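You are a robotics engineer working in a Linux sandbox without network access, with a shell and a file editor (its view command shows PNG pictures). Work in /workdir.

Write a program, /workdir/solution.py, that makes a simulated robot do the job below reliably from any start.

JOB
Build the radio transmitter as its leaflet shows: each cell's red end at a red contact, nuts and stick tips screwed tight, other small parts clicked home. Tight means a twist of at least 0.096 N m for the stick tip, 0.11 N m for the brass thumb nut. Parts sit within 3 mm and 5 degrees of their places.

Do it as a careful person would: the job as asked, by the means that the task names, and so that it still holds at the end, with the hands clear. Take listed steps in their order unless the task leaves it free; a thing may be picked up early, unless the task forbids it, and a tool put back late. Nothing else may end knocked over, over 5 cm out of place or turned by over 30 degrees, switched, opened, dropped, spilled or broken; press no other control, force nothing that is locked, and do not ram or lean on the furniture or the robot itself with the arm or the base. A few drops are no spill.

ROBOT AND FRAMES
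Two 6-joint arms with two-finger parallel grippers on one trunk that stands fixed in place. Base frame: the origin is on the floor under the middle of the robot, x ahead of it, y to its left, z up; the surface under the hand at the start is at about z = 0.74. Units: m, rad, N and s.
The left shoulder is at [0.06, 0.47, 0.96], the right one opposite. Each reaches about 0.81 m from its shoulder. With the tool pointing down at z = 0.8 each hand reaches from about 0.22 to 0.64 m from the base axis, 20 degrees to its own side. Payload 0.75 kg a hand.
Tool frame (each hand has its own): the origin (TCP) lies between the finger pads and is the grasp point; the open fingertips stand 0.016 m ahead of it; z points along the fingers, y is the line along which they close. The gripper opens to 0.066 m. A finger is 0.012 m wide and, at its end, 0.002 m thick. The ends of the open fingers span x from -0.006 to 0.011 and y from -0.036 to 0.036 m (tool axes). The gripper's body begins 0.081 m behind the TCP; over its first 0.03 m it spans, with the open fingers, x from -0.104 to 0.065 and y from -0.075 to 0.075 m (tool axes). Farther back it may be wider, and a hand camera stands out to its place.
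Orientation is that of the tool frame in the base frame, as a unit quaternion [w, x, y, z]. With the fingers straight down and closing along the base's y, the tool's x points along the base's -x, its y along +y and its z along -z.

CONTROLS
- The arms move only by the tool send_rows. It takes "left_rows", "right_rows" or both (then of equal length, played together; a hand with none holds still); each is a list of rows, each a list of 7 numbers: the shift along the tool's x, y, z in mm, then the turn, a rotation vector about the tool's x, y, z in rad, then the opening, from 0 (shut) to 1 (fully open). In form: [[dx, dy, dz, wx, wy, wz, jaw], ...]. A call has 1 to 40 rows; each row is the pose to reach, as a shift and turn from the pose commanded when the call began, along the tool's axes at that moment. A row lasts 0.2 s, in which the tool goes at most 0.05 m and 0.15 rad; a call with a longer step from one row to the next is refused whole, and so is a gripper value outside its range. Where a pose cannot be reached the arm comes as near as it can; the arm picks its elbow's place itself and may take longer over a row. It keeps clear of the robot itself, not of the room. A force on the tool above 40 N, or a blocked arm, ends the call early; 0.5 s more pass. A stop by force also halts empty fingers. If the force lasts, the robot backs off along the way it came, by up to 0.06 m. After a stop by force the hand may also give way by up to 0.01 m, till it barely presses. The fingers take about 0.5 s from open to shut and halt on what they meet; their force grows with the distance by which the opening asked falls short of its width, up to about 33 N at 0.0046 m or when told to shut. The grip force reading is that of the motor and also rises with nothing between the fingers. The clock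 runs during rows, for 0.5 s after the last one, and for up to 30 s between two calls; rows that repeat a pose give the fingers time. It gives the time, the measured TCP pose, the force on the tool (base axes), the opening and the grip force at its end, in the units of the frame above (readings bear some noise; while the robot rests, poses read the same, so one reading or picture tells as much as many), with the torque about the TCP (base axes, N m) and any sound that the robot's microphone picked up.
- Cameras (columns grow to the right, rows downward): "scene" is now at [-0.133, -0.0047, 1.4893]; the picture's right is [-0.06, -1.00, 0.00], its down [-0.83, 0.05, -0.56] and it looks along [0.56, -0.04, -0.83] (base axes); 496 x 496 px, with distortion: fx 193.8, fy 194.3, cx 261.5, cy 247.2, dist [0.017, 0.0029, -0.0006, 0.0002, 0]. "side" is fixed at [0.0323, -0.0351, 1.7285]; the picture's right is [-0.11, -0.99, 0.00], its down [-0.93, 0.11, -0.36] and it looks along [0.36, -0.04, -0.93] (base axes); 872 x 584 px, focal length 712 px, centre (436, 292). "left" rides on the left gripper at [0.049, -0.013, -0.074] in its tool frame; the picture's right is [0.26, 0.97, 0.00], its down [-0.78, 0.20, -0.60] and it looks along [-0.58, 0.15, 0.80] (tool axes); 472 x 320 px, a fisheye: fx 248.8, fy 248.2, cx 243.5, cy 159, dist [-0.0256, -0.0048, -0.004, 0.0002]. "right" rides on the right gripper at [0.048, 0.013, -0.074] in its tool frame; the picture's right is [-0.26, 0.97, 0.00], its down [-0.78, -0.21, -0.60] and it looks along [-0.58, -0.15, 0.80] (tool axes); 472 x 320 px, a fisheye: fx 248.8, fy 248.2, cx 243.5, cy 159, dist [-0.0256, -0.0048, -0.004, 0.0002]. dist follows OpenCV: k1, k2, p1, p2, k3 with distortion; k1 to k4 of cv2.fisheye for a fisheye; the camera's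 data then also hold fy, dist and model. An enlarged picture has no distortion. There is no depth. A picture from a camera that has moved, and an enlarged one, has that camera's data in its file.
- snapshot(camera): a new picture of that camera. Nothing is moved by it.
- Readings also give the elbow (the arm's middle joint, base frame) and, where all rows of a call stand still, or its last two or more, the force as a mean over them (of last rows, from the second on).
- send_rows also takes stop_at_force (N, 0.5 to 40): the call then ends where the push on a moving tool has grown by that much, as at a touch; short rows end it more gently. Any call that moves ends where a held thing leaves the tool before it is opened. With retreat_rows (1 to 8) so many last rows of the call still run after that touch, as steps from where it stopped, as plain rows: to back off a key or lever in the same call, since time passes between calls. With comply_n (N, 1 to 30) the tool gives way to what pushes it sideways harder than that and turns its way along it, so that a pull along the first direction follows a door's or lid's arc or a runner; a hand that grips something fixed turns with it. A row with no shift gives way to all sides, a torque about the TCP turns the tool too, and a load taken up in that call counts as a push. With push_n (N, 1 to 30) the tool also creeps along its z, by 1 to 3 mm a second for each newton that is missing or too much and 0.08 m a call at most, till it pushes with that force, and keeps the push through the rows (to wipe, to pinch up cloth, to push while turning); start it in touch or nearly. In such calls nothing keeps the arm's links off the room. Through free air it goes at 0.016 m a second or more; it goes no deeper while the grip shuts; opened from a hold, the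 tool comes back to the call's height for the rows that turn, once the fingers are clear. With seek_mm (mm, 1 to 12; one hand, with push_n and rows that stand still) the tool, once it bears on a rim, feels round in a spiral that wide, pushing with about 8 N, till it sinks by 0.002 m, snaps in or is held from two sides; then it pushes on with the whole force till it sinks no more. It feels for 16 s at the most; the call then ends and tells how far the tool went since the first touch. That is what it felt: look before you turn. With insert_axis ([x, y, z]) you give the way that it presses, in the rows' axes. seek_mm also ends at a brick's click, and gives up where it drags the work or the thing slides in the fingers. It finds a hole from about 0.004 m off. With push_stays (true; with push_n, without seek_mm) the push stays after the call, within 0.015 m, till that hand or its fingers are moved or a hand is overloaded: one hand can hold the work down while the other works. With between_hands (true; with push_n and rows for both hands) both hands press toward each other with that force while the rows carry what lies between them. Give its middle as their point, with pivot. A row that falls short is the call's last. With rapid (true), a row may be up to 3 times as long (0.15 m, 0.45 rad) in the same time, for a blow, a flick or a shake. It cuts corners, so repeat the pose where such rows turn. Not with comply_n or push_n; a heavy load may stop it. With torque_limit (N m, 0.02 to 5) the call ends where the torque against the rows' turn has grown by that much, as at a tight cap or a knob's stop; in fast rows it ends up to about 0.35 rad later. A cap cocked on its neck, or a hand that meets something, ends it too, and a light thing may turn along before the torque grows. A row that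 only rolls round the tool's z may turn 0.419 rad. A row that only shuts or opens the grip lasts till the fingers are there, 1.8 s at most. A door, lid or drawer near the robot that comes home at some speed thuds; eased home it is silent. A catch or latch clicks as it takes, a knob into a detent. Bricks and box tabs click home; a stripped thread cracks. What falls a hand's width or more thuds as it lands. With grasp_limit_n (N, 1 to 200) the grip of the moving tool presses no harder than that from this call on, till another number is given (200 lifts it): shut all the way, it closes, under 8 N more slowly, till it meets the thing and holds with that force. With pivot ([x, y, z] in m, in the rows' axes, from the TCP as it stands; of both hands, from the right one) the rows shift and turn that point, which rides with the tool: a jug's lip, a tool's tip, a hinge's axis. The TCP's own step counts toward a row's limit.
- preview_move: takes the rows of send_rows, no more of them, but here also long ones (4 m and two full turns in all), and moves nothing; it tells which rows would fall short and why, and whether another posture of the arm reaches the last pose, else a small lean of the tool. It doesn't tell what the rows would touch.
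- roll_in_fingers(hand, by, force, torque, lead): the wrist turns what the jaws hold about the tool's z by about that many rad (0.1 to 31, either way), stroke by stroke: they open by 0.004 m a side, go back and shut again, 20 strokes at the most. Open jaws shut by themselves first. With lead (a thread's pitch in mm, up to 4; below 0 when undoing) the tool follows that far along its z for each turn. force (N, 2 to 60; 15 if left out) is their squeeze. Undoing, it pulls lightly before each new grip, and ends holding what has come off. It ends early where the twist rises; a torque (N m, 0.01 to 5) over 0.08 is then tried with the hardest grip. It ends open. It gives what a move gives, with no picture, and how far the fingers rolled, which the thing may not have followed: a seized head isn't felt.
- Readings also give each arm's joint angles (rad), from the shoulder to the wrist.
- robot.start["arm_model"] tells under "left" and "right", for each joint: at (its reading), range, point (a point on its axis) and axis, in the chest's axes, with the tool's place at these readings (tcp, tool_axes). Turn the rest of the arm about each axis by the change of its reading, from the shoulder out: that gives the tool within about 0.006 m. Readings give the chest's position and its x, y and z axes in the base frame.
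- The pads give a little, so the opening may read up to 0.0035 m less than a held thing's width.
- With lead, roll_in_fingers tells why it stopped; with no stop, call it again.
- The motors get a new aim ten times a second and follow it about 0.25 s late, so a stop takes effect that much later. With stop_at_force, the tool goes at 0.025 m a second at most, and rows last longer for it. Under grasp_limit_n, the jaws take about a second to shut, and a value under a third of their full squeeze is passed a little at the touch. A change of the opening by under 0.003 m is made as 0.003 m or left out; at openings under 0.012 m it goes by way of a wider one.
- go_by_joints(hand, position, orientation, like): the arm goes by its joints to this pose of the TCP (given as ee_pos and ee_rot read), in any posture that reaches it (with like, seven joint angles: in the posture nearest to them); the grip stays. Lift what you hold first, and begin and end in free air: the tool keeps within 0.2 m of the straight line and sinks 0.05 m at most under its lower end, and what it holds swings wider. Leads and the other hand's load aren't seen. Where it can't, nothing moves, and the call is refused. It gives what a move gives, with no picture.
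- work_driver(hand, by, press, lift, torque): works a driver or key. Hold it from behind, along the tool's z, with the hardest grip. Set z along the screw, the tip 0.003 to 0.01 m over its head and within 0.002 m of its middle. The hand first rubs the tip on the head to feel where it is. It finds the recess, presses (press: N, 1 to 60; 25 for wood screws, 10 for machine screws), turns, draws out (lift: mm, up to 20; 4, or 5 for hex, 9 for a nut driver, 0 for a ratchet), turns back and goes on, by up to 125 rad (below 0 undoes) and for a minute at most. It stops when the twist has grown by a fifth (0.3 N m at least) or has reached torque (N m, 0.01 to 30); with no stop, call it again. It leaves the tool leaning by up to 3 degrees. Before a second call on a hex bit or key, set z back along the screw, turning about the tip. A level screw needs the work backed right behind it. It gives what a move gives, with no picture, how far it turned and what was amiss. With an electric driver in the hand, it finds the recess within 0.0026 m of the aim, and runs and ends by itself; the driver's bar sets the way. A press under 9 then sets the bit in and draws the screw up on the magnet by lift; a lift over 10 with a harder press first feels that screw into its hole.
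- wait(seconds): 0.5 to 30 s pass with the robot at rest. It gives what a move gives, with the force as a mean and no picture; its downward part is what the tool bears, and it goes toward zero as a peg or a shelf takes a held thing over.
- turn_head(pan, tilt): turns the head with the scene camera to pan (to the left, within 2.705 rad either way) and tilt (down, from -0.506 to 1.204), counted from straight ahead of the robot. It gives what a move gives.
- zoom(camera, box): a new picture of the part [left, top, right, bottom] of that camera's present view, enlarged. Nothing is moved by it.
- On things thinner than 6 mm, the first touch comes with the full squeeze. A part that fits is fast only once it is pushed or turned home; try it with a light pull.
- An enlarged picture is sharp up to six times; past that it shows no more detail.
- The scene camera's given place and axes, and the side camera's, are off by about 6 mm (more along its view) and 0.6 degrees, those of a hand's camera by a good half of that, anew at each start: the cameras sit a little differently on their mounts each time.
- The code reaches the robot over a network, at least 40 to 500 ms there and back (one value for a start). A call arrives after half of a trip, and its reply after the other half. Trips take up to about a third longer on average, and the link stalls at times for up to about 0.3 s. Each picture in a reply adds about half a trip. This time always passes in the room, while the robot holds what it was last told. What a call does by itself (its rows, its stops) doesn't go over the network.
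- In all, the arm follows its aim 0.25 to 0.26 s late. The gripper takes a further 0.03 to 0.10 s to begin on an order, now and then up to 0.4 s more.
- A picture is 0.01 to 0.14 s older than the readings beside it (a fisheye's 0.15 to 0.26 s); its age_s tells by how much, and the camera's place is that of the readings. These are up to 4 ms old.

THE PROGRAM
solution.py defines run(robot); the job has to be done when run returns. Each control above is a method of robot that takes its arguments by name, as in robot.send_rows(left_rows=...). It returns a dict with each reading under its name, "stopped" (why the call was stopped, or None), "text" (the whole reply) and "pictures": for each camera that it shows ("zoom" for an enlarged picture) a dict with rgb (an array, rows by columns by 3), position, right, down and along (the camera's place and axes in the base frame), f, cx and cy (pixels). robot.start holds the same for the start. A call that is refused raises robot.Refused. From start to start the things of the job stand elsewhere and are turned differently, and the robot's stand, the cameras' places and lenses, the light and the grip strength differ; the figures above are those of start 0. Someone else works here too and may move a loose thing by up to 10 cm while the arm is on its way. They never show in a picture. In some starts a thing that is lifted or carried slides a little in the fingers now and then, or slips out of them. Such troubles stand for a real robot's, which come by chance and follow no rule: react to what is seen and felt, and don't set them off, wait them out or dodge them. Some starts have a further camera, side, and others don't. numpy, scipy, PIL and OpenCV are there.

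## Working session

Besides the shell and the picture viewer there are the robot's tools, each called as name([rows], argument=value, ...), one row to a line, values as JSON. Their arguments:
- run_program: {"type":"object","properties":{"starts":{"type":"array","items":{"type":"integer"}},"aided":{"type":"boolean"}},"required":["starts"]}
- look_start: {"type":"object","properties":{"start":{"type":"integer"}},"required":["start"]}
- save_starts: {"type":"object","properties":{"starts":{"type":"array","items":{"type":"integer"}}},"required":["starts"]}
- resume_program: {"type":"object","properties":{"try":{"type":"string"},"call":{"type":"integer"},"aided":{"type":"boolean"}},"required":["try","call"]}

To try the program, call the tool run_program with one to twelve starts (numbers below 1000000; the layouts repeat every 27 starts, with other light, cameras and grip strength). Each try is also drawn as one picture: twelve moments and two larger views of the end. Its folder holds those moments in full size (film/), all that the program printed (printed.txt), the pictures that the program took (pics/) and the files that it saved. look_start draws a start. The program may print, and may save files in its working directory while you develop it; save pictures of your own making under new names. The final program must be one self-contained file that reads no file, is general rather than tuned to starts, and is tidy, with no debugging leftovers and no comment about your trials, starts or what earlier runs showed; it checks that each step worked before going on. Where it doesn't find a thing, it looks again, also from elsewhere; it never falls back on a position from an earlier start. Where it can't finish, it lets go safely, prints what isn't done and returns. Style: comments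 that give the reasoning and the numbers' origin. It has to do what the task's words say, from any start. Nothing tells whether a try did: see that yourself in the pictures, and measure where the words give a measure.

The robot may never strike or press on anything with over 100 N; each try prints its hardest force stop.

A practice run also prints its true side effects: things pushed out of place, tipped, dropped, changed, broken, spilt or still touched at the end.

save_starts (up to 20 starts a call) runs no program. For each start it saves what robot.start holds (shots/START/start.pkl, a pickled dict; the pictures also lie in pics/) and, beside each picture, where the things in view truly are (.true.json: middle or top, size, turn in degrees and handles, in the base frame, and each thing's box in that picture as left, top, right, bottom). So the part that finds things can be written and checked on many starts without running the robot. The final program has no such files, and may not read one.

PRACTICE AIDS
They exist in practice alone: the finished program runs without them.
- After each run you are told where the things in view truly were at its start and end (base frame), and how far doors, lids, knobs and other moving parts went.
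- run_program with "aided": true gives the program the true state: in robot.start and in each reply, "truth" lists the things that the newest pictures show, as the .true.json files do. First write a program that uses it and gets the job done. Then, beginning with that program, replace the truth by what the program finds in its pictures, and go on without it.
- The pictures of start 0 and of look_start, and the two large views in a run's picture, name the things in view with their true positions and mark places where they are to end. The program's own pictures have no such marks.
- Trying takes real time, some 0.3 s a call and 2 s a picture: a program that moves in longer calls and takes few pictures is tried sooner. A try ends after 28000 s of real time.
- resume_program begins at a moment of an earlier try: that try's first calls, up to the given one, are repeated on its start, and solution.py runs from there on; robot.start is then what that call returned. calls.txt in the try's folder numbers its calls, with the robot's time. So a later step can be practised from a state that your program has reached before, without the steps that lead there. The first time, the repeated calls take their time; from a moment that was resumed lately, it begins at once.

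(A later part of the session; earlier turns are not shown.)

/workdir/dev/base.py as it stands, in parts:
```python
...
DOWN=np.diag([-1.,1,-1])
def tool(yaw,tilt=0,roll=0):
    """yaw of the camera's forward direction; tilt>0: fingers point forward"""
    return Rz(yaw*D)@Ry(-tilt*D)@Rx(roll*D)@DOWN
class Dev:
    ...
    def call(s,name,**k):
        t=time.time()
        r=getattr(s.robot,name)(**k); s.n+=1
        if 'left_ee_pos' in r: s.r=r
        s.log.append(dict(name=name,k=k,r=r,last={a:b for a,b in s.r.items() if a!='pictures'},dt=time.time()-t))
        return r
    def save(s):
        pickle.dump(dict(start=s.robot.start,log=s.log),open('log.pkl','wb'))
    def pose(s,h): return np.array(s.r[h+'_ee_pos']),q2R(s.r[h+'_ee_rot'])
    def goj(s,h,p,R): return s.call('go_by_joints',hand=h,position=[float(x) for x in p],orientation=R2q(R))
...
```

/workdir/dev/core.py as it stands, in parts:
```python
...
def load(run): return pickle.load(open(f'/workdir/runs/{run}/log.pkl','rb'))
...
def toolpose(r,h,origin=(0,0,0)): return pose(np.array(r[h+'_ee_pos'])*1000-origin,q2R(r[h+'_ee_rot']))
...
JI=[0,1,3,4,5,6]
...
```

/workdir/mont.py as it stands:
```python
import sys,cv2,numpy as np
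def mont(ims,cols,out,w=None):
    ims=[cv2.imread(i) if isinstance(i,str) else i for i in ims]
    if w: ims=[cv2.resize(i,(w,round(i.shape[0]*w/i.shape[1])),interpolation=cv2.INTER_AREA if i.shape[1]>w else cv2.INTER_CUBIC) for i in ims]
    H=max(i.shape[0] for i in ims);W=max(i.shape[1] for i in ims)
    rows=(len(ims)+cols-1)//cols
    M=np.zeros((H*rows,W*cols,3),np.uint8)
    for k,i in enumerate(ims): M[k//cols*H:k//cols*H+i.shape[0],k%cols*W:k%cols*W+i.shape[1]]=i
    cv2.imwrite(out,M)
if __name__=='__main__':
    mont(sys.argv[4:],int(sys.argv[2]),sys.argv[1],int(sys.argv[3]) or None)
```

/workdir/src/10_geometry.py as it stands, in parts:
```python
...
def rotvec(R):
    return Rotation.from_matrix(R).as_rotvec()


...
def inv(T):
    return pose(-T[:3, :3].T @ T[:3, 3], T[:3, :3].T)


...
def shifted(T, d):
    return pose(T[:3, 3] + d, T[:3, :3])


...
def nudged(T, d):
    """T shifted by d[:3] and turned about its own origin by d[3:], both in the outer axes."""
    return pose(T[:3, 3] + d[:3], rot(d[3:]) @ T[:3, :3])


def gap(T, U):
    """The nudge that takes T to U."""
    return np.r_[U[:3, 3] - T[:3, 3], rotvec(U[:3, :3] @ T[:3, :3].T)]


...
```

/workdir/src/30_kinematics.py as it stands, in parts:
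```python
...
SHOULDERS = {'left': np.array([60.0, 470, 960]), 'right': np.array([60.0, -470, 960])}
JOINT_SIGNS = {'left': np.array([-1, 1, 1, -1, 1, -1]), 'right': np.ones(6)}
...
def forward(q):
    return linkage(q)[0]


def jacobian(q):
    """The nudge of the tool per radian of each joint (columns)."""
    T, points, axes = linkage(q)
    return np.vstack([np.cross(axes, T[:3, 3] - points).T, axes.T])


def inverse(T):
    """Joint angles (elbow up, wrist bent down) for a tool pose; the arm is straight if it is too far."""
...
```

run_program(starts=[0], aided=true)

```text
start 0: the program ran to its end; ended at 171 s after 146 calls; force stops 0; side effects: none; picture: runs/008_start0/film.png
truly, at the start (base frame, m): stick unit middle [0.496, -0.273, 0.776], turned -136.0 degrees; stick unit middle [0.566, -0.212, 0.776], turned -177.0 degrees; transmitter cover middle [0.51, 0.185, 0.773], turned 0.0 degrees; lithium cell middle [0.337, 0.114, 0.757], turned -77.0 degrees; stick tip middle [0.349, -0.157, 0.754], turned 111.0 degrees; trim knob middle [0.584, 0.046, 0.756], turned 93.0 degrees; brass thumb nut middle [0.297, -0.303, 0.754], turned -154.0 degrees; lithium cell middle [0.372, 0.259, 0.757], turned 41.0 degrees; stick tip middle [0.32, -0.215, 0.758], turned -90.0 degrees; trim knob middle [0.527, -0.156, 0.756], turned -172.0 degrees; brass thumb nut middle [0.37, -0.265, 0.754], turned -90.0 degrees; display module middle [0.273, -0.13, 0.754], turned 31.0 degrees; radio module middle [0.587, -0.104, 0.76], turned -40.0 degrees; transmitter aerial middle [0.435, -0.275, 0.794], turned -90.0 degrees; grey project board middle [0.455, -0.02, 0.75], turned -90.0 degrees; transmitter case middle [0.485, -0.02, 0.773], turned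 -90.0 degrees
truly, at the end (base frame, m): stick unit middle [0.496, -0.273, 0.776], turned -136.0 degrees; stick unit middle [0.566, -0.212, 0.776], turned -177.0 degrees; transmitter cover middle [0.51, 0.185, 0.773], turned 0.0 degrees; lithium cell middle [0.337, 0.114, 0.757], turned -77.0 degrees; stick tip middle [0.349, -0.157, 0.754], turned 111.0 degrees; trim knob middle [0.584, 0.046, 0.756], turned 93.0 degrees; brass thumb nut middle [0.297, -0.303, 0.754], turned -154.0 degrees; lithium cell middle [0.372, 0.259, 0.757], turned 41.0 degrees; stick tip middle [0.32, -0.215, 0.758], turned -90.0 degrees; trim knob middle [0.527, -0.156, 0.756], turned -172.0 degrees; brass thumb nut middle [0.37, -0.265, 0.754], turned -90.0 degrees; display module middle [0.273, -0.13, 0.754], turned 31.0 degrees; radio module middle [0.587, -0.104, 0.76], turned -40.0 degrees; transmitter aerial middle [0.435, -0.275, 0.794], turned -90.0 degrees; transmitter case middle [0.485, -0.02, 0.773], turned -90.0 degrees; grey project board middle [0.455, -0.02, 0.75], turned -90.0 degrees
```

```bash
cd /workdir; cat >> dev/core.py <<'E'
def fuse(r,h):
    q=np.array(r[h+'_joint angles'])[JI]*JOINT_SIGNS[h]
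    g=gap(forward(q),toolpose(r,h,SHOULDERS[h])); w=np.r_[np.ones(3)/0.2,np.ones(3)/0.0008]
    A=np.vstack([jacobian(q)*w[:,None],np.eye(6)/0.0006])
    return q+np.linalg.lstsq(A,np.r_[g*w,np.zeros(6)],rcond=None)[0]
def plot(series,w=470,h=260,title='',lines=True):
    im=np.full((h,w,3),255,np.uint8); X=np.concatenate([s[0] for s in series]);Y=np.concatenate([s[1] for s in series])
    x0,x1,y0,y1=X.min(),X.max()+1e-9,Y.min(),Y.max()+1e-9
    f=lambda x,y:(int(35+(x-x0)/(x1-x0)*(w-45)),int(h-20-(y-y0)/(y1-y0)*(h-35)))
    for a,b,ax in((x0,x1,0),(y0,y1,1)):
        st=10**np.floor(np.log10((b-a)/2)); st*=2 if (b-a)/st>10 else 1
        for v in np.arange(np.ceil(a/st)*st,b,st):
            cv2.line(im,f(v,y0) if ax==0 else f(x0,v),f(v,y1) if ax==0 else f(x1,v),(220,220,220)); cv2.putText(im,'%g'%round(v,4),(f(v,y0)[0]-8,h-5) if ax==0 else (1,f(x0,v)[1]+3),0,0.35,(0,0,0))
    for s,c in zip(series,[(200,0,0),(0,0,220),(0,150,0),(0,140,220),(160,0,160),(90,90,90)]*3):
        P=[f(x,y) for x,y in zip(*s)]
        for a,b in zip(P,P[1:]):
            if lines: cv2.line(im,a,b,c)
        for a in P: cv2.circle(im,a,2,c,-1)
    cv2.putText(im,title,(45,12),0,0.45,(0,0,0)); return im
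E
cat > /tmp/a.py <<'E'
import sys; sys.path.insert(0,'/workdir/dev')
from core import *
np.set_printoptions(precision=1)
L=[l for l in load('008_start0')['log'] if 'tag' in l]
A=[l for l in L if l['tag']=='A']; C=np.array([l['cmd'] for l in A]); Q=np.array([fuse(l['r'],'right') for l in A]); print(C[0])
mont([plot([((C[:,j]-C[0,j])*1000,(Q[:,j]-C[0,j])*1000)],title='joint %d'%j) for j in range(6)],3,'/tmp/m.png')
for l in L:
    if l['tag']=='W': print('W',(fuse(l['r'],'right')-l['cmd'])*1000)
for a,b in zip(L,L[1:]):
    if a['tag'].startswith('B '): print(a['tag'],(fuse(a['r'],'right')-a['cmd'])*1000,(fuse(b['r'],'right')-b['cmd'])*1000,b['r']['right_mean force'])
E
python3 /tmp/a.py | sed 's/  */ /g'
```

```text
[ 0.8 0.7 1.1 0. 1.3 -0. ]
W [-4.9 8. 14.2 3. -5.3 -1.6]
W [-4.8 8.4 12.9 2.9 -3.9 -1.8]
W [-4.6 9.7 11. 3. -3.4 -1.7]
W [-3.7 11.6 9.2 2.5 -2.6 -1.3]
B 0.03 1 1 [ -1.3 37. -12.9 1.6 9.9 -0.6] [-1.3 36.9 -5.9 1.9 0.8 -0.6] [3.83, 3.63, -0.25]
B 0.03 1 -1 [ -5.8 12.8 12.1 -2. -8.3 -12.4] [ -5.6 13.2 10.5 -1.9 -7.9 -12.4] [-3.36, -3.32, -0.23]
B 0.03 1 1 [-4.1 40.3 -4. 3.1 4.6 -2.4] [-4.2 38.6 -0.1 1.8 2.6 -2.3] [4.35, 4.24, -0.97]
B 0.03 1 -1 [ 2.8 15.2 8.5 -2.3 -3.8 -5.7] [ 3. 15.2 7.1 -2.3 -2.2 -5.7] [-3.26, -3.21, -0.12]
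B 0.03 3 1 [ 3. 34.8 8.2 3.3 -6. 4. ] [ 3. 34.2 8.5 2.7 -5.8 4. ] [4.07, 4.13, -0.69]
B 0.03 3 -1 [-3.7 9.6 24.4 0.1 -6.2 -3.9] [-3. 9.9 22.8 -0.1 -5.7 -3.6] [-2.04, -2.34, -0.62]
B 0.03 3 1 [ 1.4 34. -9. 5.1 12.6 4.8] [ 1.6 33.8 -8.9 4.8 12.7 4. ] [2.9, 2.91, -0.41]
B 0.03 3 -1 [ 0.3 17.6 -2.1 -5.5 2.6 -3.4] [ 0.2 17.9 -4. -3.1 4.8 -0.2] [-3.63, -3.37, -0.11]
B 0.03 8 1 [ 1.5 42.3 -8.3 3.5 8.1 3.4] [ 1.4 41.1 -6.7 1.9 7.9 2.9] [3.8, 3.26, -0.86]
B 0.03 8 -1 [-4.3 10.6 10.1 -2.8 -0.8 -9.2] [-4.2 11.1 8.4 -2.4 -1.1 -9.2] [-3.4, -3.34, -0.23]
B 0.03 8 1 [ 1.1 37.6 -6.8 0.1 9.8 -1.8] [ 0.7 37.2 -5.8 0.4 7.6 -1.9] [4.0, 4.05, -0.69]
B 0.03 8 -1 [-3. 10.3 5.1 -2.2 5.8 -4.9] [-2.9 10.9 3.7 -2.2 6.2 -4.9] [-3.4, -3.33, -0.42]
B 0.06 1 1 [ 1. 33.6 6.6 0.1 4.2 8.4] [ 2.2 32.5 7.1 0.1 4.3 8.9] [3.19, 2.78, -0.9]
B 0.06 1 -1 [10.2 11.5 12.2 -2.1 -4. 1.4] [ 8.2 13.5 8.3 -0.2 -2.2 3.3] [-3.54, -3.43, 0.12]
B 0.06 1 1 [-2.7 34. 1.5 2. 6.3 3.7] [-1.4 32.4 3.3 1.9 6. 1.3] [4.39, 4.34, -0.77]
B 0.06 1 -1 [ -2.3 4.5 12.7 -2. 0.9 -10.8] [ -2.6 7.7 8. -1.6 4.6 -10.3] [-3.46, -3.34, -0.04]
B 0.06 3 1 [-2.8 37.2 -5.8 3. 9.5 -3.2] [-2.6 35.3 -3.3 2.2 8.1 -3.7] [4.58, 4.14, -0.78]
B 0.06 3 -1 [-1.6 12.7 5. -4.7 3. -2. ] [-1.6 13.2 3.5 -1.6 3. -2.3] [-2.06, -1.92, 0.24]
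B 0.06 3 1 [-1.2 35.5 7.6 3. 1.1 -3.3] [-1.4 32.1 12.4 -0.2 -2.3 -3.3] [4.3, 4.14, -1.06]
B 0.06 3 -1 [ 0.5 15.3 3.1 -3.5 4.7 -5.8] [ 0.6 15.1 2.9 -3.6 4.2 -3.5] [-2.87, -2.85, 0.05]
B 0.06 8 1 [ 0.7 44.6 -7.1 -0.2 4.2 3.6] [ 0.5 44.3 -6.8 -1.8 2.6 3.7] [3.76, 3.72, -1.11]
B 0.06 8 -1 [-4.1 7.8 15.5 -3.8 -7.9 -5.8] [-4. 8.1 14.2 -3.8 -6.5 -5.8] [-3.22, -3.31, -0.25]
B 0.06 8 1 [ 3.1 40.8 -4.2 3. 2.3 4.7] [ 2.9 39.8 -3.5 3.1 2.4 4. ] [4.2, 4.19, -0.9]
B 0.06 8 -1 [-6. 8.7 10.2 0. -2.4 -7.3] [-6.1 9.2 8.4 1.9 -1.6 -7.5] [-3.59, -3.23, -0.1]
```

View /tmp/m.png

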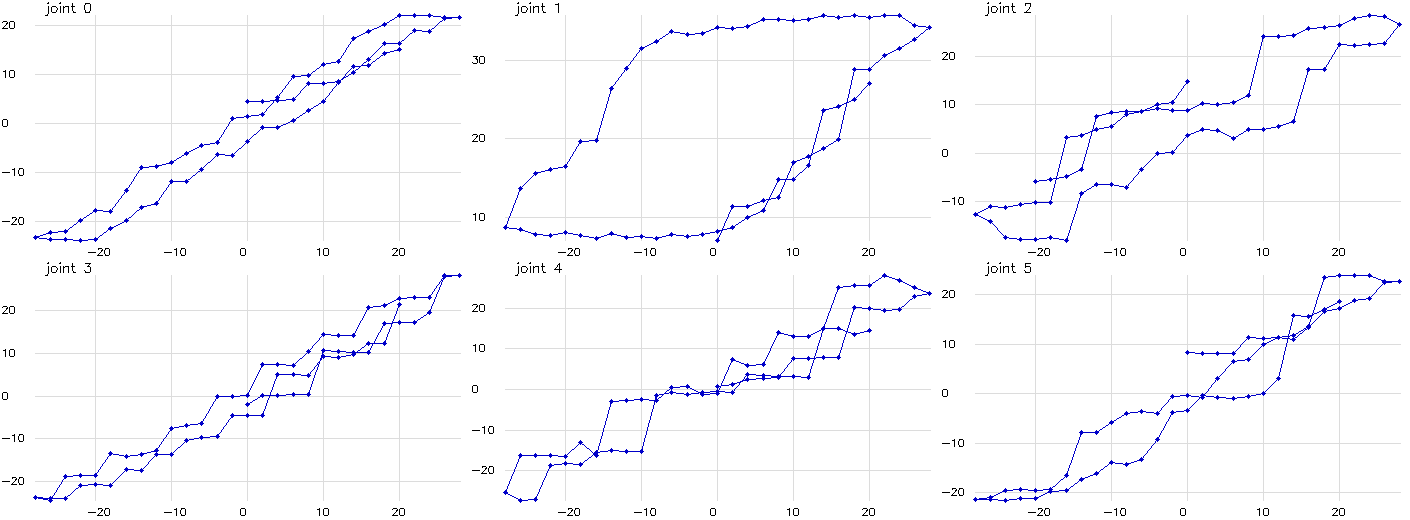

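```bash
cd /workdir; cat > /tmp/a.py <<'E'
import sys; sys.path.insert(0,'/workdir/dev')
from core import *
np.set_printoptions(precision=1)
L=[l for l in load('008_start0')['log'] if 'tag' in l]
C=np.array([l['cmd'] for l in L]); Q=np.array([fuse(l['r'],'right') for l in L])
tau=np.array([jacobian(q).T@np.r_[np.array(l['r'].get('right_mean force',l['r']['right_contact_force']))/1000,l['r']['right_ft_torque']] for q,l in zip(Q,L)])
n=sum(l['tag']=='A' for l in L)
ims=[plot([((C-Q)[:n,j]*1000,tau[:n,j]),((C-Q)[n:,j]*1000,tau[n:,j])],title='tau vs c-q %d'%j,lines=False) for j in range(6)]
ims+=[plot([(np.arange(n),tau[:n,j]),(np.arange(n),(Q-C)[:n,j]*40)],title='tau, q-c %d'%j) for j in (1,2,4)]
mont(ims,3,'/tmp/m.png')
E
python3 /tmp/a.py | sed 's/  */ /g'
```

```text
(no output)
```

View /tmp/m.png

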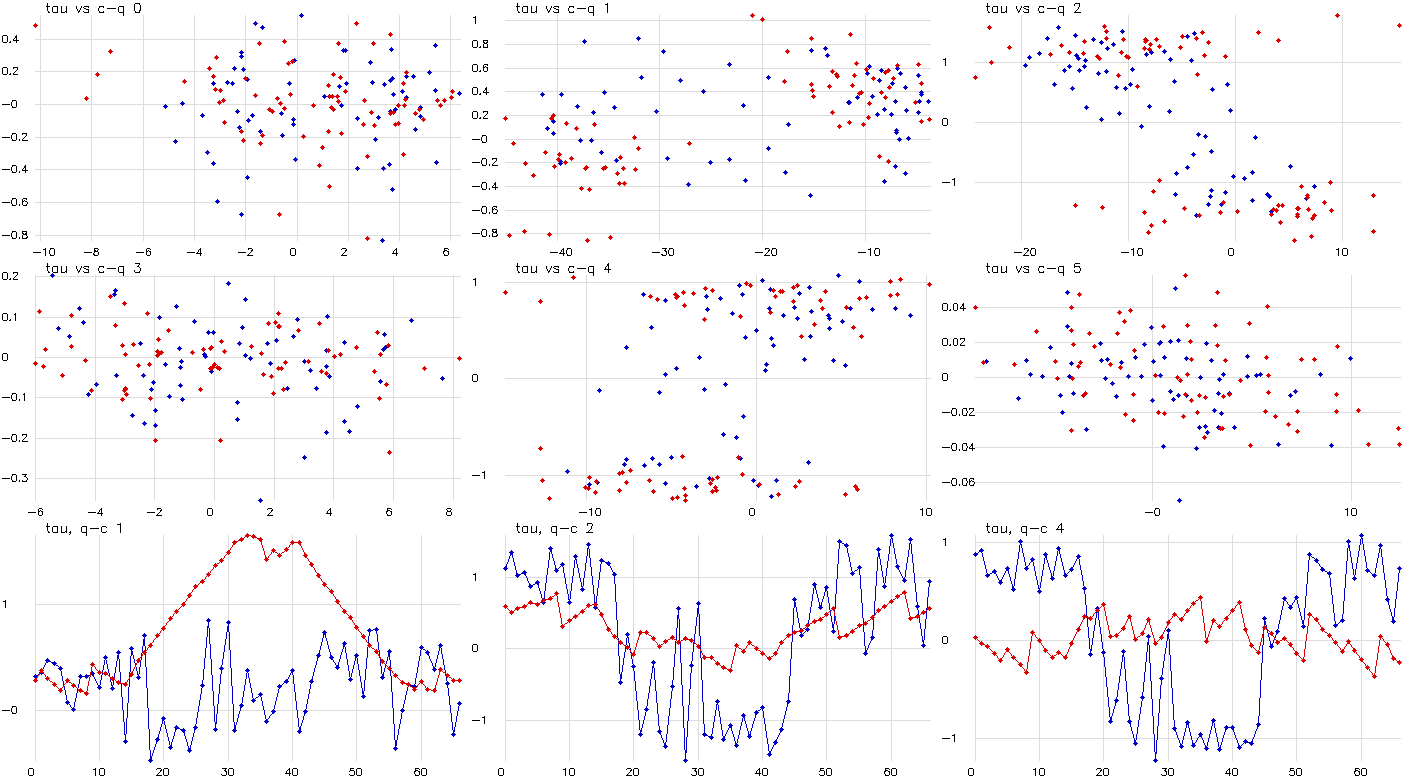

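```bash
cd /workdir; cat > solution.py <<'E'
import sys; sys.path.insert(0,'/workdir/dev')
from core import *
from base import Dev,DOWN,tool
def run(robot):
    d=Dev(robot)
    d.goj('left',[0.33,0.42,1.0],DOWN)
    h='right'
    p=np.array([0.44,-0.10,0.86]); R=tool(45,0)
    d.goj(h,p,R); d.call('wait',seconds=1)
    q0=inverse(pose(p*1000-SHOULDERS[h],R)); cur=[q0.copy()]
    def send(qs,tag):
        T0=forward(cur[0]); rows=[]
        for q in qs:
            M=inv(T0)@forward(q); rows.append([*map(float,M[:3,3]),*map(float,rotvec(M[:3,:3])),1.])
        d.call('send_rows',right_rows=rows); cur[0]=qs[-1].copy(); d.log[-1].update(tag=tag,cmd=qs[-1].copy())
    def wait(s,tag): d.call('wait',seconds=s); d.log[-1].update(tag=tag,cmd=cur[0].copy())
    for j in range(6):
        for s in [1]*12+[-1]*24+[1]*12:
            send([cur[0]+np.eye(6)[j]*s*(0.004 if j==1 else 0.0025)],f'A{j}')
    d.save()
    print(robot.preview_move(right_rows=[[1,0,0,0,0,0,1],[2,0,0,0,0,0,1]])['text'])
    print(robot.preview_move(right_rows=[[-100,0,0,0,0,0,1]])['text'])
E
```

```text
(no output)
```

run_program(starts=[0], aided=true)

```text
start 0: the program ran to its end; ended at 231 s after 293 calls; force stops 0; side effects: none; picture: runs/009_start0/film.png
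truly, at the start (base frame, m): stick unit middle [0.496, -0.273, 0.776], turned -136.0 degrees; stick unit middle [0.566, -0.212, 0.776], turned -177.0 degrees; transmitter cover middle [0.51, 0.185, 0.773], turned 0.0 degrees; lithium cell middle [0.337, 0.114, 0.757], turned -77.0 degrees; stick tip middle [0.349, -0.157, 0.754], turned 111.0 degrees; trim knob middle [0.584, 0.046, 0.756], turned 93.0 degrees; brass thumb nut middle [0.297, -0.303, 0.754], turned -154.0 degrees; lithium cell middle [0.372, 0.259, 0.757], turned 41.0 degrees; stick tip middle [0.32, -0.215, 0.758], turned -90.0 degrees; trim knob middle [0.527, -0.156, 0.756], turned -172.0 degrees; brass thumb nut middle [0.37, -0.265, 0.754], turned -90.0 degrees; display module middle [0.273, -0.13, 0.754], turned 31.0 degrees; radio module middle [0.587, -0.104, 0.76], turned -40.0 degrees; transmitter aerial middle [0.435, -0.275, 0.794], turned -90.0 degrees; grey project board middle [0.455, -0.02, 0.75], turned -90.0 degrees; transmitter case middle [0.485, -0.02, 0.773], turned -90.0 degrees
truly, at the end (base frame, m): stick unit middle [0.496, -0.273, 0.776], turned -136.0 degrees; stick unit middle [0.566, -0.212, 0.776], turned -177.0 degrees; transmitter cover middle [0.51, 0.185, 0.773], turned 0.0 degrees; lithium cell middle [0.337, 0.114, 0.757], turned -77.0 degrees; stick tip middle [0.349, -0.157, 0.754], turned 111.0 degrees; trim knob middle [0.584, 0.046, 0.756], turned 93.0 degrees; brass thumb nut middle [0.297, -0.303, 0.754], turned -154.0 degrees; lithium cell middle [0.372, 0.259, 0.757], turned 41.0 degrees; stick tip middle [0.32, -0.215, 0.758], turned -90.0 degrees; trim knob middle [0.527, -0.156, 0.756], turned -172.0 degrees; brass thumb nut middle [0.37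, -0.265, 0.754], turned -90.0 degrees; display module middle [0.273, -0.13, 0.754], turned 31.0 degrees; radio module middle [0.587, -0.104, 0.76], turned -40.0 degrees; transmitter aerial middle [0.435, -0.275, 0.794], turned -90.0 degrees; transmitter case middle [0.485, -0.02, 0.773], turned -90.0 degrees; grey project board middle [0.455, -0.02, 0.75], turned -90.0 degrees
every row is in reach
right hand would fall short: row 1 (row 1: joint 2 at its end (1 is at the shoulder); short by 0.034 m and 0.0 rad; no clear posture reaches the last pose from here; it does with the tool turned by [0.367, -0.367, 0.0] rad about the base axes)
```

```bash
cd /workdir; cat > /tmp/a.py <<'E'
import sys; sys.path.insert(0,'/workdir/dev')
from core import *
L=[l for l in load('009_start0')['log'] if 'tag' in l]
ims=[]
for j in range(6):
    A=[l for l in L if l['tag']==f'A{j}']; C=np.array([l['cmd'] for l in A]); Q=np.array([fuse(l['r'],'right') for l in A]); n=np.arange(len(A))
    ims.append(plot([(n,(Q-C)[:,k]*1000) for k in range(6)],title='q-c, moving joint %d (blue red green orange purple grey)'%j,w=700,h=300))
mont(ims,2,'/tmp/m.png')
E
python3 /tmp/a.py
```

```text
(no output)
```

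View /tmp/m.png

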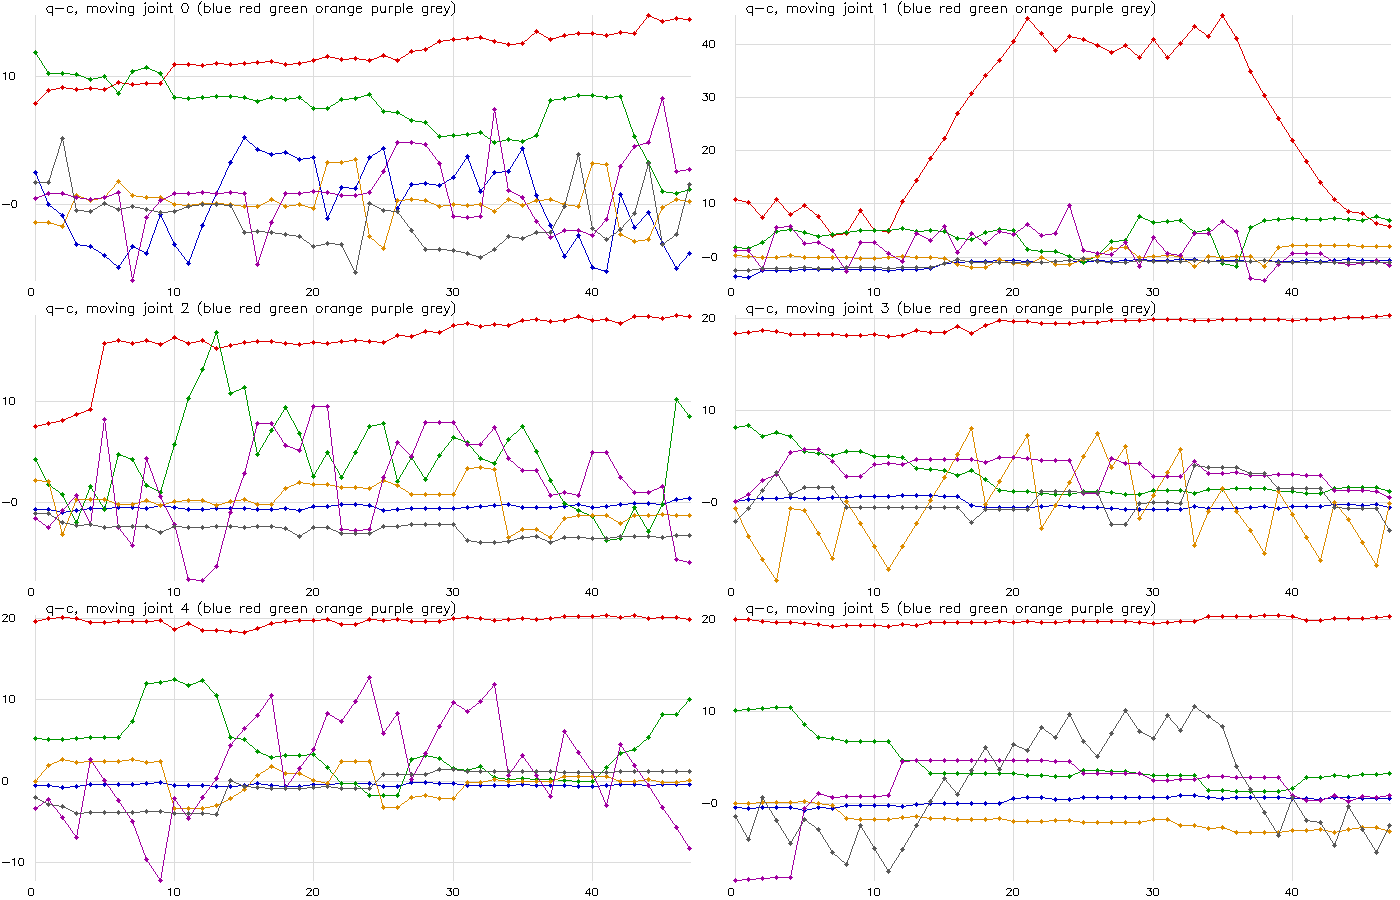

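```bash
cd /workdir; cat > solution.py <<'E'
import sys; sys.path.insert(0,'/workdir/dev')
from core import *
from base import Dev,DOWN,tool
def run(robot):
    d=Dev(robot)
    d.goj('left',[0.33,0.42,1.0],DOWN)
    h='right'; rng=np.random.default_rng(0)
    res={}
    for name,p,R in (('a',np.array([0.44,-0.10,0.85]),tool(45,0)),('b',np.array([0.52,-0.02,0.85]),tool(0,25))):
        d.goj(h,p,R); d.call('wait',seconds=1)
        T0=pose(p*1000-SHOULDERS[h],R); cur=[T0]
        def send(Ts):
            rows=[]
            for T in Ts:
                M=inv(cur[0])@T; rows.append([*map(float,M[:3,3]),*map(float,rotvec(M[:3,:3])),1.])
            d.call('send_rows',right_rows=rows); cur[0]=Ts[-1]
            return forward(fuse(d.r,h))
        band=np.array([5,18,-8,6,-6,6])*1e-3
        def anneal(C,n=10,a0=1.5,hold=1):
            q=inverse(C); return [forward(q+band*a0*(1-k/n)*(-1)**k) for k in range(n) for _ in range(hold)]+[C]*2
        strat={'plain':lambda C:[C],
          'anneal':anneal,
          'anneal2':lambda C:anneal(C,8,1.3,2),
          'down':lambda C:[shifted(C,[0,0,z]) for z in (25,25,25,18,12,8,5,3,1.5,0,0)],
          'downslow':lambda C:[shifted(C,[0,0,z]) for z in (25,25,25,18,14,11,9,7,6,5,4,3,2.5,2,1.5,1,0.5,0,0)],
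          'up':lambda C:[shifted(C,[0,0,-z]) for z in (25,25,25,18,12,8,5,3,1.5,0,0)]}
        for s,f in strat.items():
            off=np.zeros(6); out=[]
            for i in range(14):
                G=nudged(T0,np.r_[rng.uniform(-2,2,3),0,0,0]); C=nudged(G,off)
                T=send(f(C)); out.append(gap(C,T))
                off=-np.mean(out,0)
            out=np.array(out)[2:]*np.r_[1,1,1,1000,1000,1000]
            print(name,s,'mean',out.mean(0),'sd',out.std(0,ddof=1))
    d.save()
E
```

```text
(no output)
```

run_program(starts=[0], aided=true)

```text
start 0: the program ran to its end; ended at 509 s after 173 calls; force stops 0; side effects: none; picture: runs/010_start0/film.png
truly, at the start (base frame, m): stick unit middle [0.496, -0.273, 0.776], turned -136.0 degrees; stick unit middle [0.566, -0.212, 0.776], turned -177.0 degrees; transmitter cover middle [0.51, 0.185, 0.773], turned 0.0 degrees; lithium cell middle [0.337, 0.114, 0.757], turned -77.0 degrees; stick tip middle [0.349, -0.157, 0.754], turned 111.0 degrees; trim knob middle [0.584, 0.046, 0.756], turned 93.0 degrees; brass thumb nut middle [0.297, -0.303, 0.754], turned -154.0 degrees; lithium cell middle [0.372, 0.259, 0.757], turned 41.0 degrees; stick tip middle [0.32, -0.215, 0.758], turned -90.0 degrees; trim knob middle [0.527, -0.156, 0.756], turned -172.0 degrees; brass thumb nut middle [0.37, -0.265, 0.754], turned -90.0 degrees; display module middle [0.273, -0.13, 0.754], turned 31.0 degrees; radio module middle [0.587, -0.104, 0.76], turned -40.0 degrees; transmitter aerial middle [0.435, -0.275, 0.794], turned -90.0 degrees; grey project board middle [0.455, -0.02, 0.75], turned -90.0 degrees; transmitter case middle [0.485, -0.02, 0.773], turned -90.0 degrees
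truly, at the end (base frame, m): stick unit middle [0.496, -0.273, 0.776], turned -136.0 degrees; stick unit middle [0.566, -0.212, 0.776], turned -177.0 degrees; transmitter cover middle [0.51, 0.185, 0.773], turned 0.0 degrees; lithium cell middle [0.337, 0.114, 0.757], turned -77.0 degrees; stick tip middle [0.349, -0.157, 0.754], turned 111.0 degrees; trim knob middle [0.584, 0.046, 0.756], turned 93.0 degrees; brass thumb nut middle [0.297, -0.303, 0.754], turned -154.0 degrees; lithium cell middle [0.372, 0.259, 0.757], turned 41.0 degrees; stick tip middle [0.32, -0.215, 0.758], turned -90.0 degrees; trim knob middle [0.527, -0.156, 0.756], turned -172.0 degrees; brass thumb nut middle [0.37, -0.265, 0.754], turned -90.0 degrees; display module middle [0.273, -0.13, 0.754], turned 31.0 degrees; radio module middle [0.587, -0.104, 0.76], turned -40.0 degrees; transmitter aerial middle [0.435, -0.275, 0.794], turned -90.0 degrees; transmitter case middle [0.485, -0.02, 0.773], turned -90.0 degrees; grey project board middle [0.455, -0.02, 0.75], turned -90.0 degrees
a plain mean [ -3.5191  -2.5922 -13.1901 -21.189   22.5706  -1.3236] sd [1.4389 0.9468 2.5053 3.2058 3.1227 1.2638]
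a anneal mean [ -3.1268  -3.1579 -13.9655 -21.7905  22.1822   1.6084] sd [0.8924 0.7118 1.9455 2.5866 2.6726 1.894 ]
a anneal2 mean [ -3.7466  -3.1615 -13.5959 -21.8915  21.6601  -0.8153] sd [0.5798 0.916  1.489  2.2643 2.6205 1.9167]
a down mean [-1.2987 -1.5749 -4.5995 -9.561   7.8495  1.6966] sd [0.7348 0.7443 1.5813 1.9201 2.6478 2.9174]
a downslow mean [ -1.5815  -1.6612  -5.4477 -12.1379  10.3729   0.0863] sd [0.8337 0.6312 1.5728 1.6634 3.0791 3.6667]
a up mean [ -5.0247  -4.2451 -23.4217 -33.4675  33.8844  -3.7199] sd [0.9137 0.8131 0.9385 1.562  2.2282 2.4376]
b plain mean [ -2.9669  -4.0349 -21.9775 -28.4507  24.9184  -1.2088] sd [0.7049 1.5299 4.4231 6.3859 5.654  2.0899]
b anneal mean [ -2.967   -3.0409 -19.4386 -25.2884  24.2653  -0.1119] sd [1.0002 1.1922 4.3716 4.5332 5.5595 3.0709]
b anneal2 mean [ -2.7614  -3.1366 -17.7785 -23.7551  22.975   -2.3512] sd [0.7965 1.0387 3.8498 4.31   2.9564 1.7602]
b down mean [ -2.181   -2.7098 -15.4038 -20.2953  21.8831   1.8146] sd [1.0564 1.174  5.5923 6.9044 6.0316 2.5941]
b downslow mean [ -2.7778  -2.3366 -14.0302 -18.0083  21.1679   2.862 ] sd [0.9472 0.5839 4.0463 4.6655 4.5553 2.1771]
b up mean [ -3.7429  -4.3828 -26.5796 -34.6998  27.706   -2.2229] sd [1.0205 0.9921 4.0528 5.0219 4.4908 2.5299]
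```

```bash
cd /workdir; cat > solution.py <<'E'
import sys; sys.path.insert(0,'/workdir/dev')
from core import *
from base import Dev,DOWN,tool
np.set_printoptions(precision=1)
def run(robot):
    d=Dev(robot)
    d.goj('left',[0.33,0.42,1.0],DOWN)
    h='right'; rng=np.random.default_rng(0)
    for name,p,R in (('b',np.array([0.52,-0.02,0.85]),tool(0,25)),):
        d.goj(h,p,R); d.call('wait',seconds=1)
        T0=pose(p*1000-SHOULDERS[h],R); cur=[T0]; print(inverse(T0))
        def send(Ts,tag):
            rows=[]
            for T in Ts:
                M=inv(cur[0])@T; rows.append([*map(float,M[:3,3]),*map(float,rotvec(M[:3,:3])),1.])
            d.call('send_rows',right_rows=rows); cur[0]=Ts[-1]
            q=fuse(d.r,h)
            print(tag,str(gap(Ts[-1],forward(q))[:3]).replace('  ',' '),np.round((q-inverse(Ts[-1]))*1000).astype(int).tolist())
        for i in range(5): send([T0],'zero')
        for i in range(3): send([T0]*10,'zero10')
        for i in range(7): send([shifted(T0,[0,0,z]) for z in (25,25,25,18,12,8,5,3,1.5,0,0)],'down')
        for i in range(5): send([shifted(T0,[0,0,z]) for z in (25,25,25,12,0)],'fast')
        for i in range(5):
            d.goj(h,p+[0,0,0.03],R); d.goj(h,p,R); d.call('wait',seconds=1); q=fuse(d.r,h); print('goj',gap(T0,forward(q))[:3],np.round((q-inverse(T0))*1000).astype(int).tolist())
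    d.save()
E
```

```text
(no output)
```

run_program(starts=[0], aided=true)

```text
start 0: the program ran to its end; ended at 61 s after 38 calls; force stops 0; side effects: none; picture: runs/011_start0/film.png
truly, at the start (base frame, m): stick unit middle [0.496, -0.273, 0.776], turned -136.0 degrees; stick unit middle [0.566, -0.212, 0.776], turned -177.0 degrees; transmitter cover middle [0.51, 0.185, 0.773], turned 0.0 degrees; lithium cell middle [0.337, 0.114, 0.757], turned -77.0 degrees; stick tip middle [0.349, -0.157, 0.754], turned 111.0 degrees; trim knob middle [0.584, 0.046, 0.756], turned 93.0 degrees; brass thumb nut middle [0.297, -0.303, 0.754], turned -154.0 degrees; lithium cell middle [0.372, 0.259, 0.757], turned 41.0 degrees; stick tip middle [0.32, -0.215, 0.758], turned -90.0 degrees; trim knob middle [0.527, -0.156, 0.756], turned -172.0 degrees; brass thumb nut middle [0.37, -0.265, 0.754], turned -90.0 degrees; display module middle [0.273, -0.13, 0.754], turned 31.0 degrees; radio module middle [0.587, -0.104, 0.76], turned -40.0 degrees; transmitter aerial middle [0.435, -0.275, 0.794], turned -90.0 degrees; grey project board middle [0.455, -0.02, 0.75], turned -90.0 degrees; transmitter case middle [0.485, -0.02, 0.773], turned -90.0 degrees
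truly, at the end (base frame, m): stick unit middle [0.496, -0.273, 0.776], turned -136.0 degrees; stick unit middle [0.566, -0.212, 0.776], turned -177.0 degrees; transmitter cover middle [0.51, 0.185, 0.773], turned 0.0 degrees; lithium cell middle [0.337, 0.114, 0.757], turned -77.0 degrees; stick tip middle [0.349, -0.157, 0.754], turned 111.0 degrees; trim knob middle [0.584, 0.046, 0.756], turned 93.0 degrees; brass thumb nut middle [0.297, -0.303, 0.754], turned -154.0 degrees; lithium cell middle [0.372, 0.259, 0.757], turned 41.0 degrees; stick tip middle [0.32, -0.215, 0.758], turned -90.0 degrees; trim knob middle [0.527, -0.156, 0.756], turned -172.0 degrees; brass thumb nut middle [0.37, -0.265, 0.754], turned -90.0 degrees; display module middle [0.273, -0.13, 0.754], turned 31.0 degrees; radio module middle [0.587, -0.104, 0.76], turned -40.0 degrees; transmitter aerial middle [0.435, -0.275, 0.794], turned -90.0 degrees; transmitter case middle [0.485, -0.02, 0.773], turned -90.0 degrees; grey project board middle [0.455, -0.02, 0.75], turned -90.0 degrees
[ 0.9  1.   0.6 -0.4  1.2  1. ]
zero [ -4.9 -1.8 -11. ] [4, 12, 7, 2, 9, -2]
zero [ -4.7 -1.7 -10.9] [4, 12, 7, 2, 8, -2]
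zero [ -4.5 -1.7 -11.1] [4, 13, 7, 2, 8, -2]
zero [ -4.4 -1.6 -11. ] [4, 14, 5, 2, 8, -2]
zero [ -4.4 -1.6 -11. ] [4, 14, 5, 2, 8, -2]
zero10 [ -3.5 -1. -11. ] [3, 15, 4, 2, 3, 0]
zero10 [ -3.4 -1.4 -11.7] [3, 15, 6, 0, 2, 0]
zero10 [ -3.5 -1.7 -12.2] [3, 15, 7, 0, 2, 0]
down [ -4.  -2. -13.1] [3, 15, 10, 1, 2, 1]
down [-3.2 -0.8 -9.4] [3, 15, -1, 2, 7, 0]
down [-1.7 -1.4 -9.3] [0, 15, -1, 2, 4, 0]
down [-2.3 -2. -9.9] [1, 15, 0, 2, 7, -2]
down [ -2.5 -2.6 -11.1] [0, 15, 4, 2, 6, -2]
down [ -2.6 -2.8 -12.8] [0, 15, 9, 0, 1, 1]
down [ -2.5 -2.2 -11.9] [0, 15, 5, 2, 2, 0]
fast [ -2.5 -2.4 -12. ] [0, 15, 6, 2, 2, 0]
fast [ -2.3 -2.3 -10.8] [0, 15, 2, 2, 5, 0]
fast [-1.4 -1.3 -7.3] [0, 14, -7, 2, 9, -2]
fast [-0.7 -0.5 -6. ] [0, 19, -19, 2, 15, -2]
fast [-1.1 -0.8 -8.2] [0, 19, -14, 2, 11, -2]
goj [ -2.4  -2.  -12.7] [1, 20, -1, 2, 5, 0]
goj [ -2.8  -2.7 -14.8] [0, 20, 5, 2, 2, 1]
goj [ -2.2  -1.7 -11.6] [1, 19, -3, 2, 6, -2]
goj [ -2.4  -2.1 -13.1] [0, 20, 1, 2, 4, -2]
goj [ -2.3  -2.1 -12.1] [0, 19, -1, 2, 6, 0]
```

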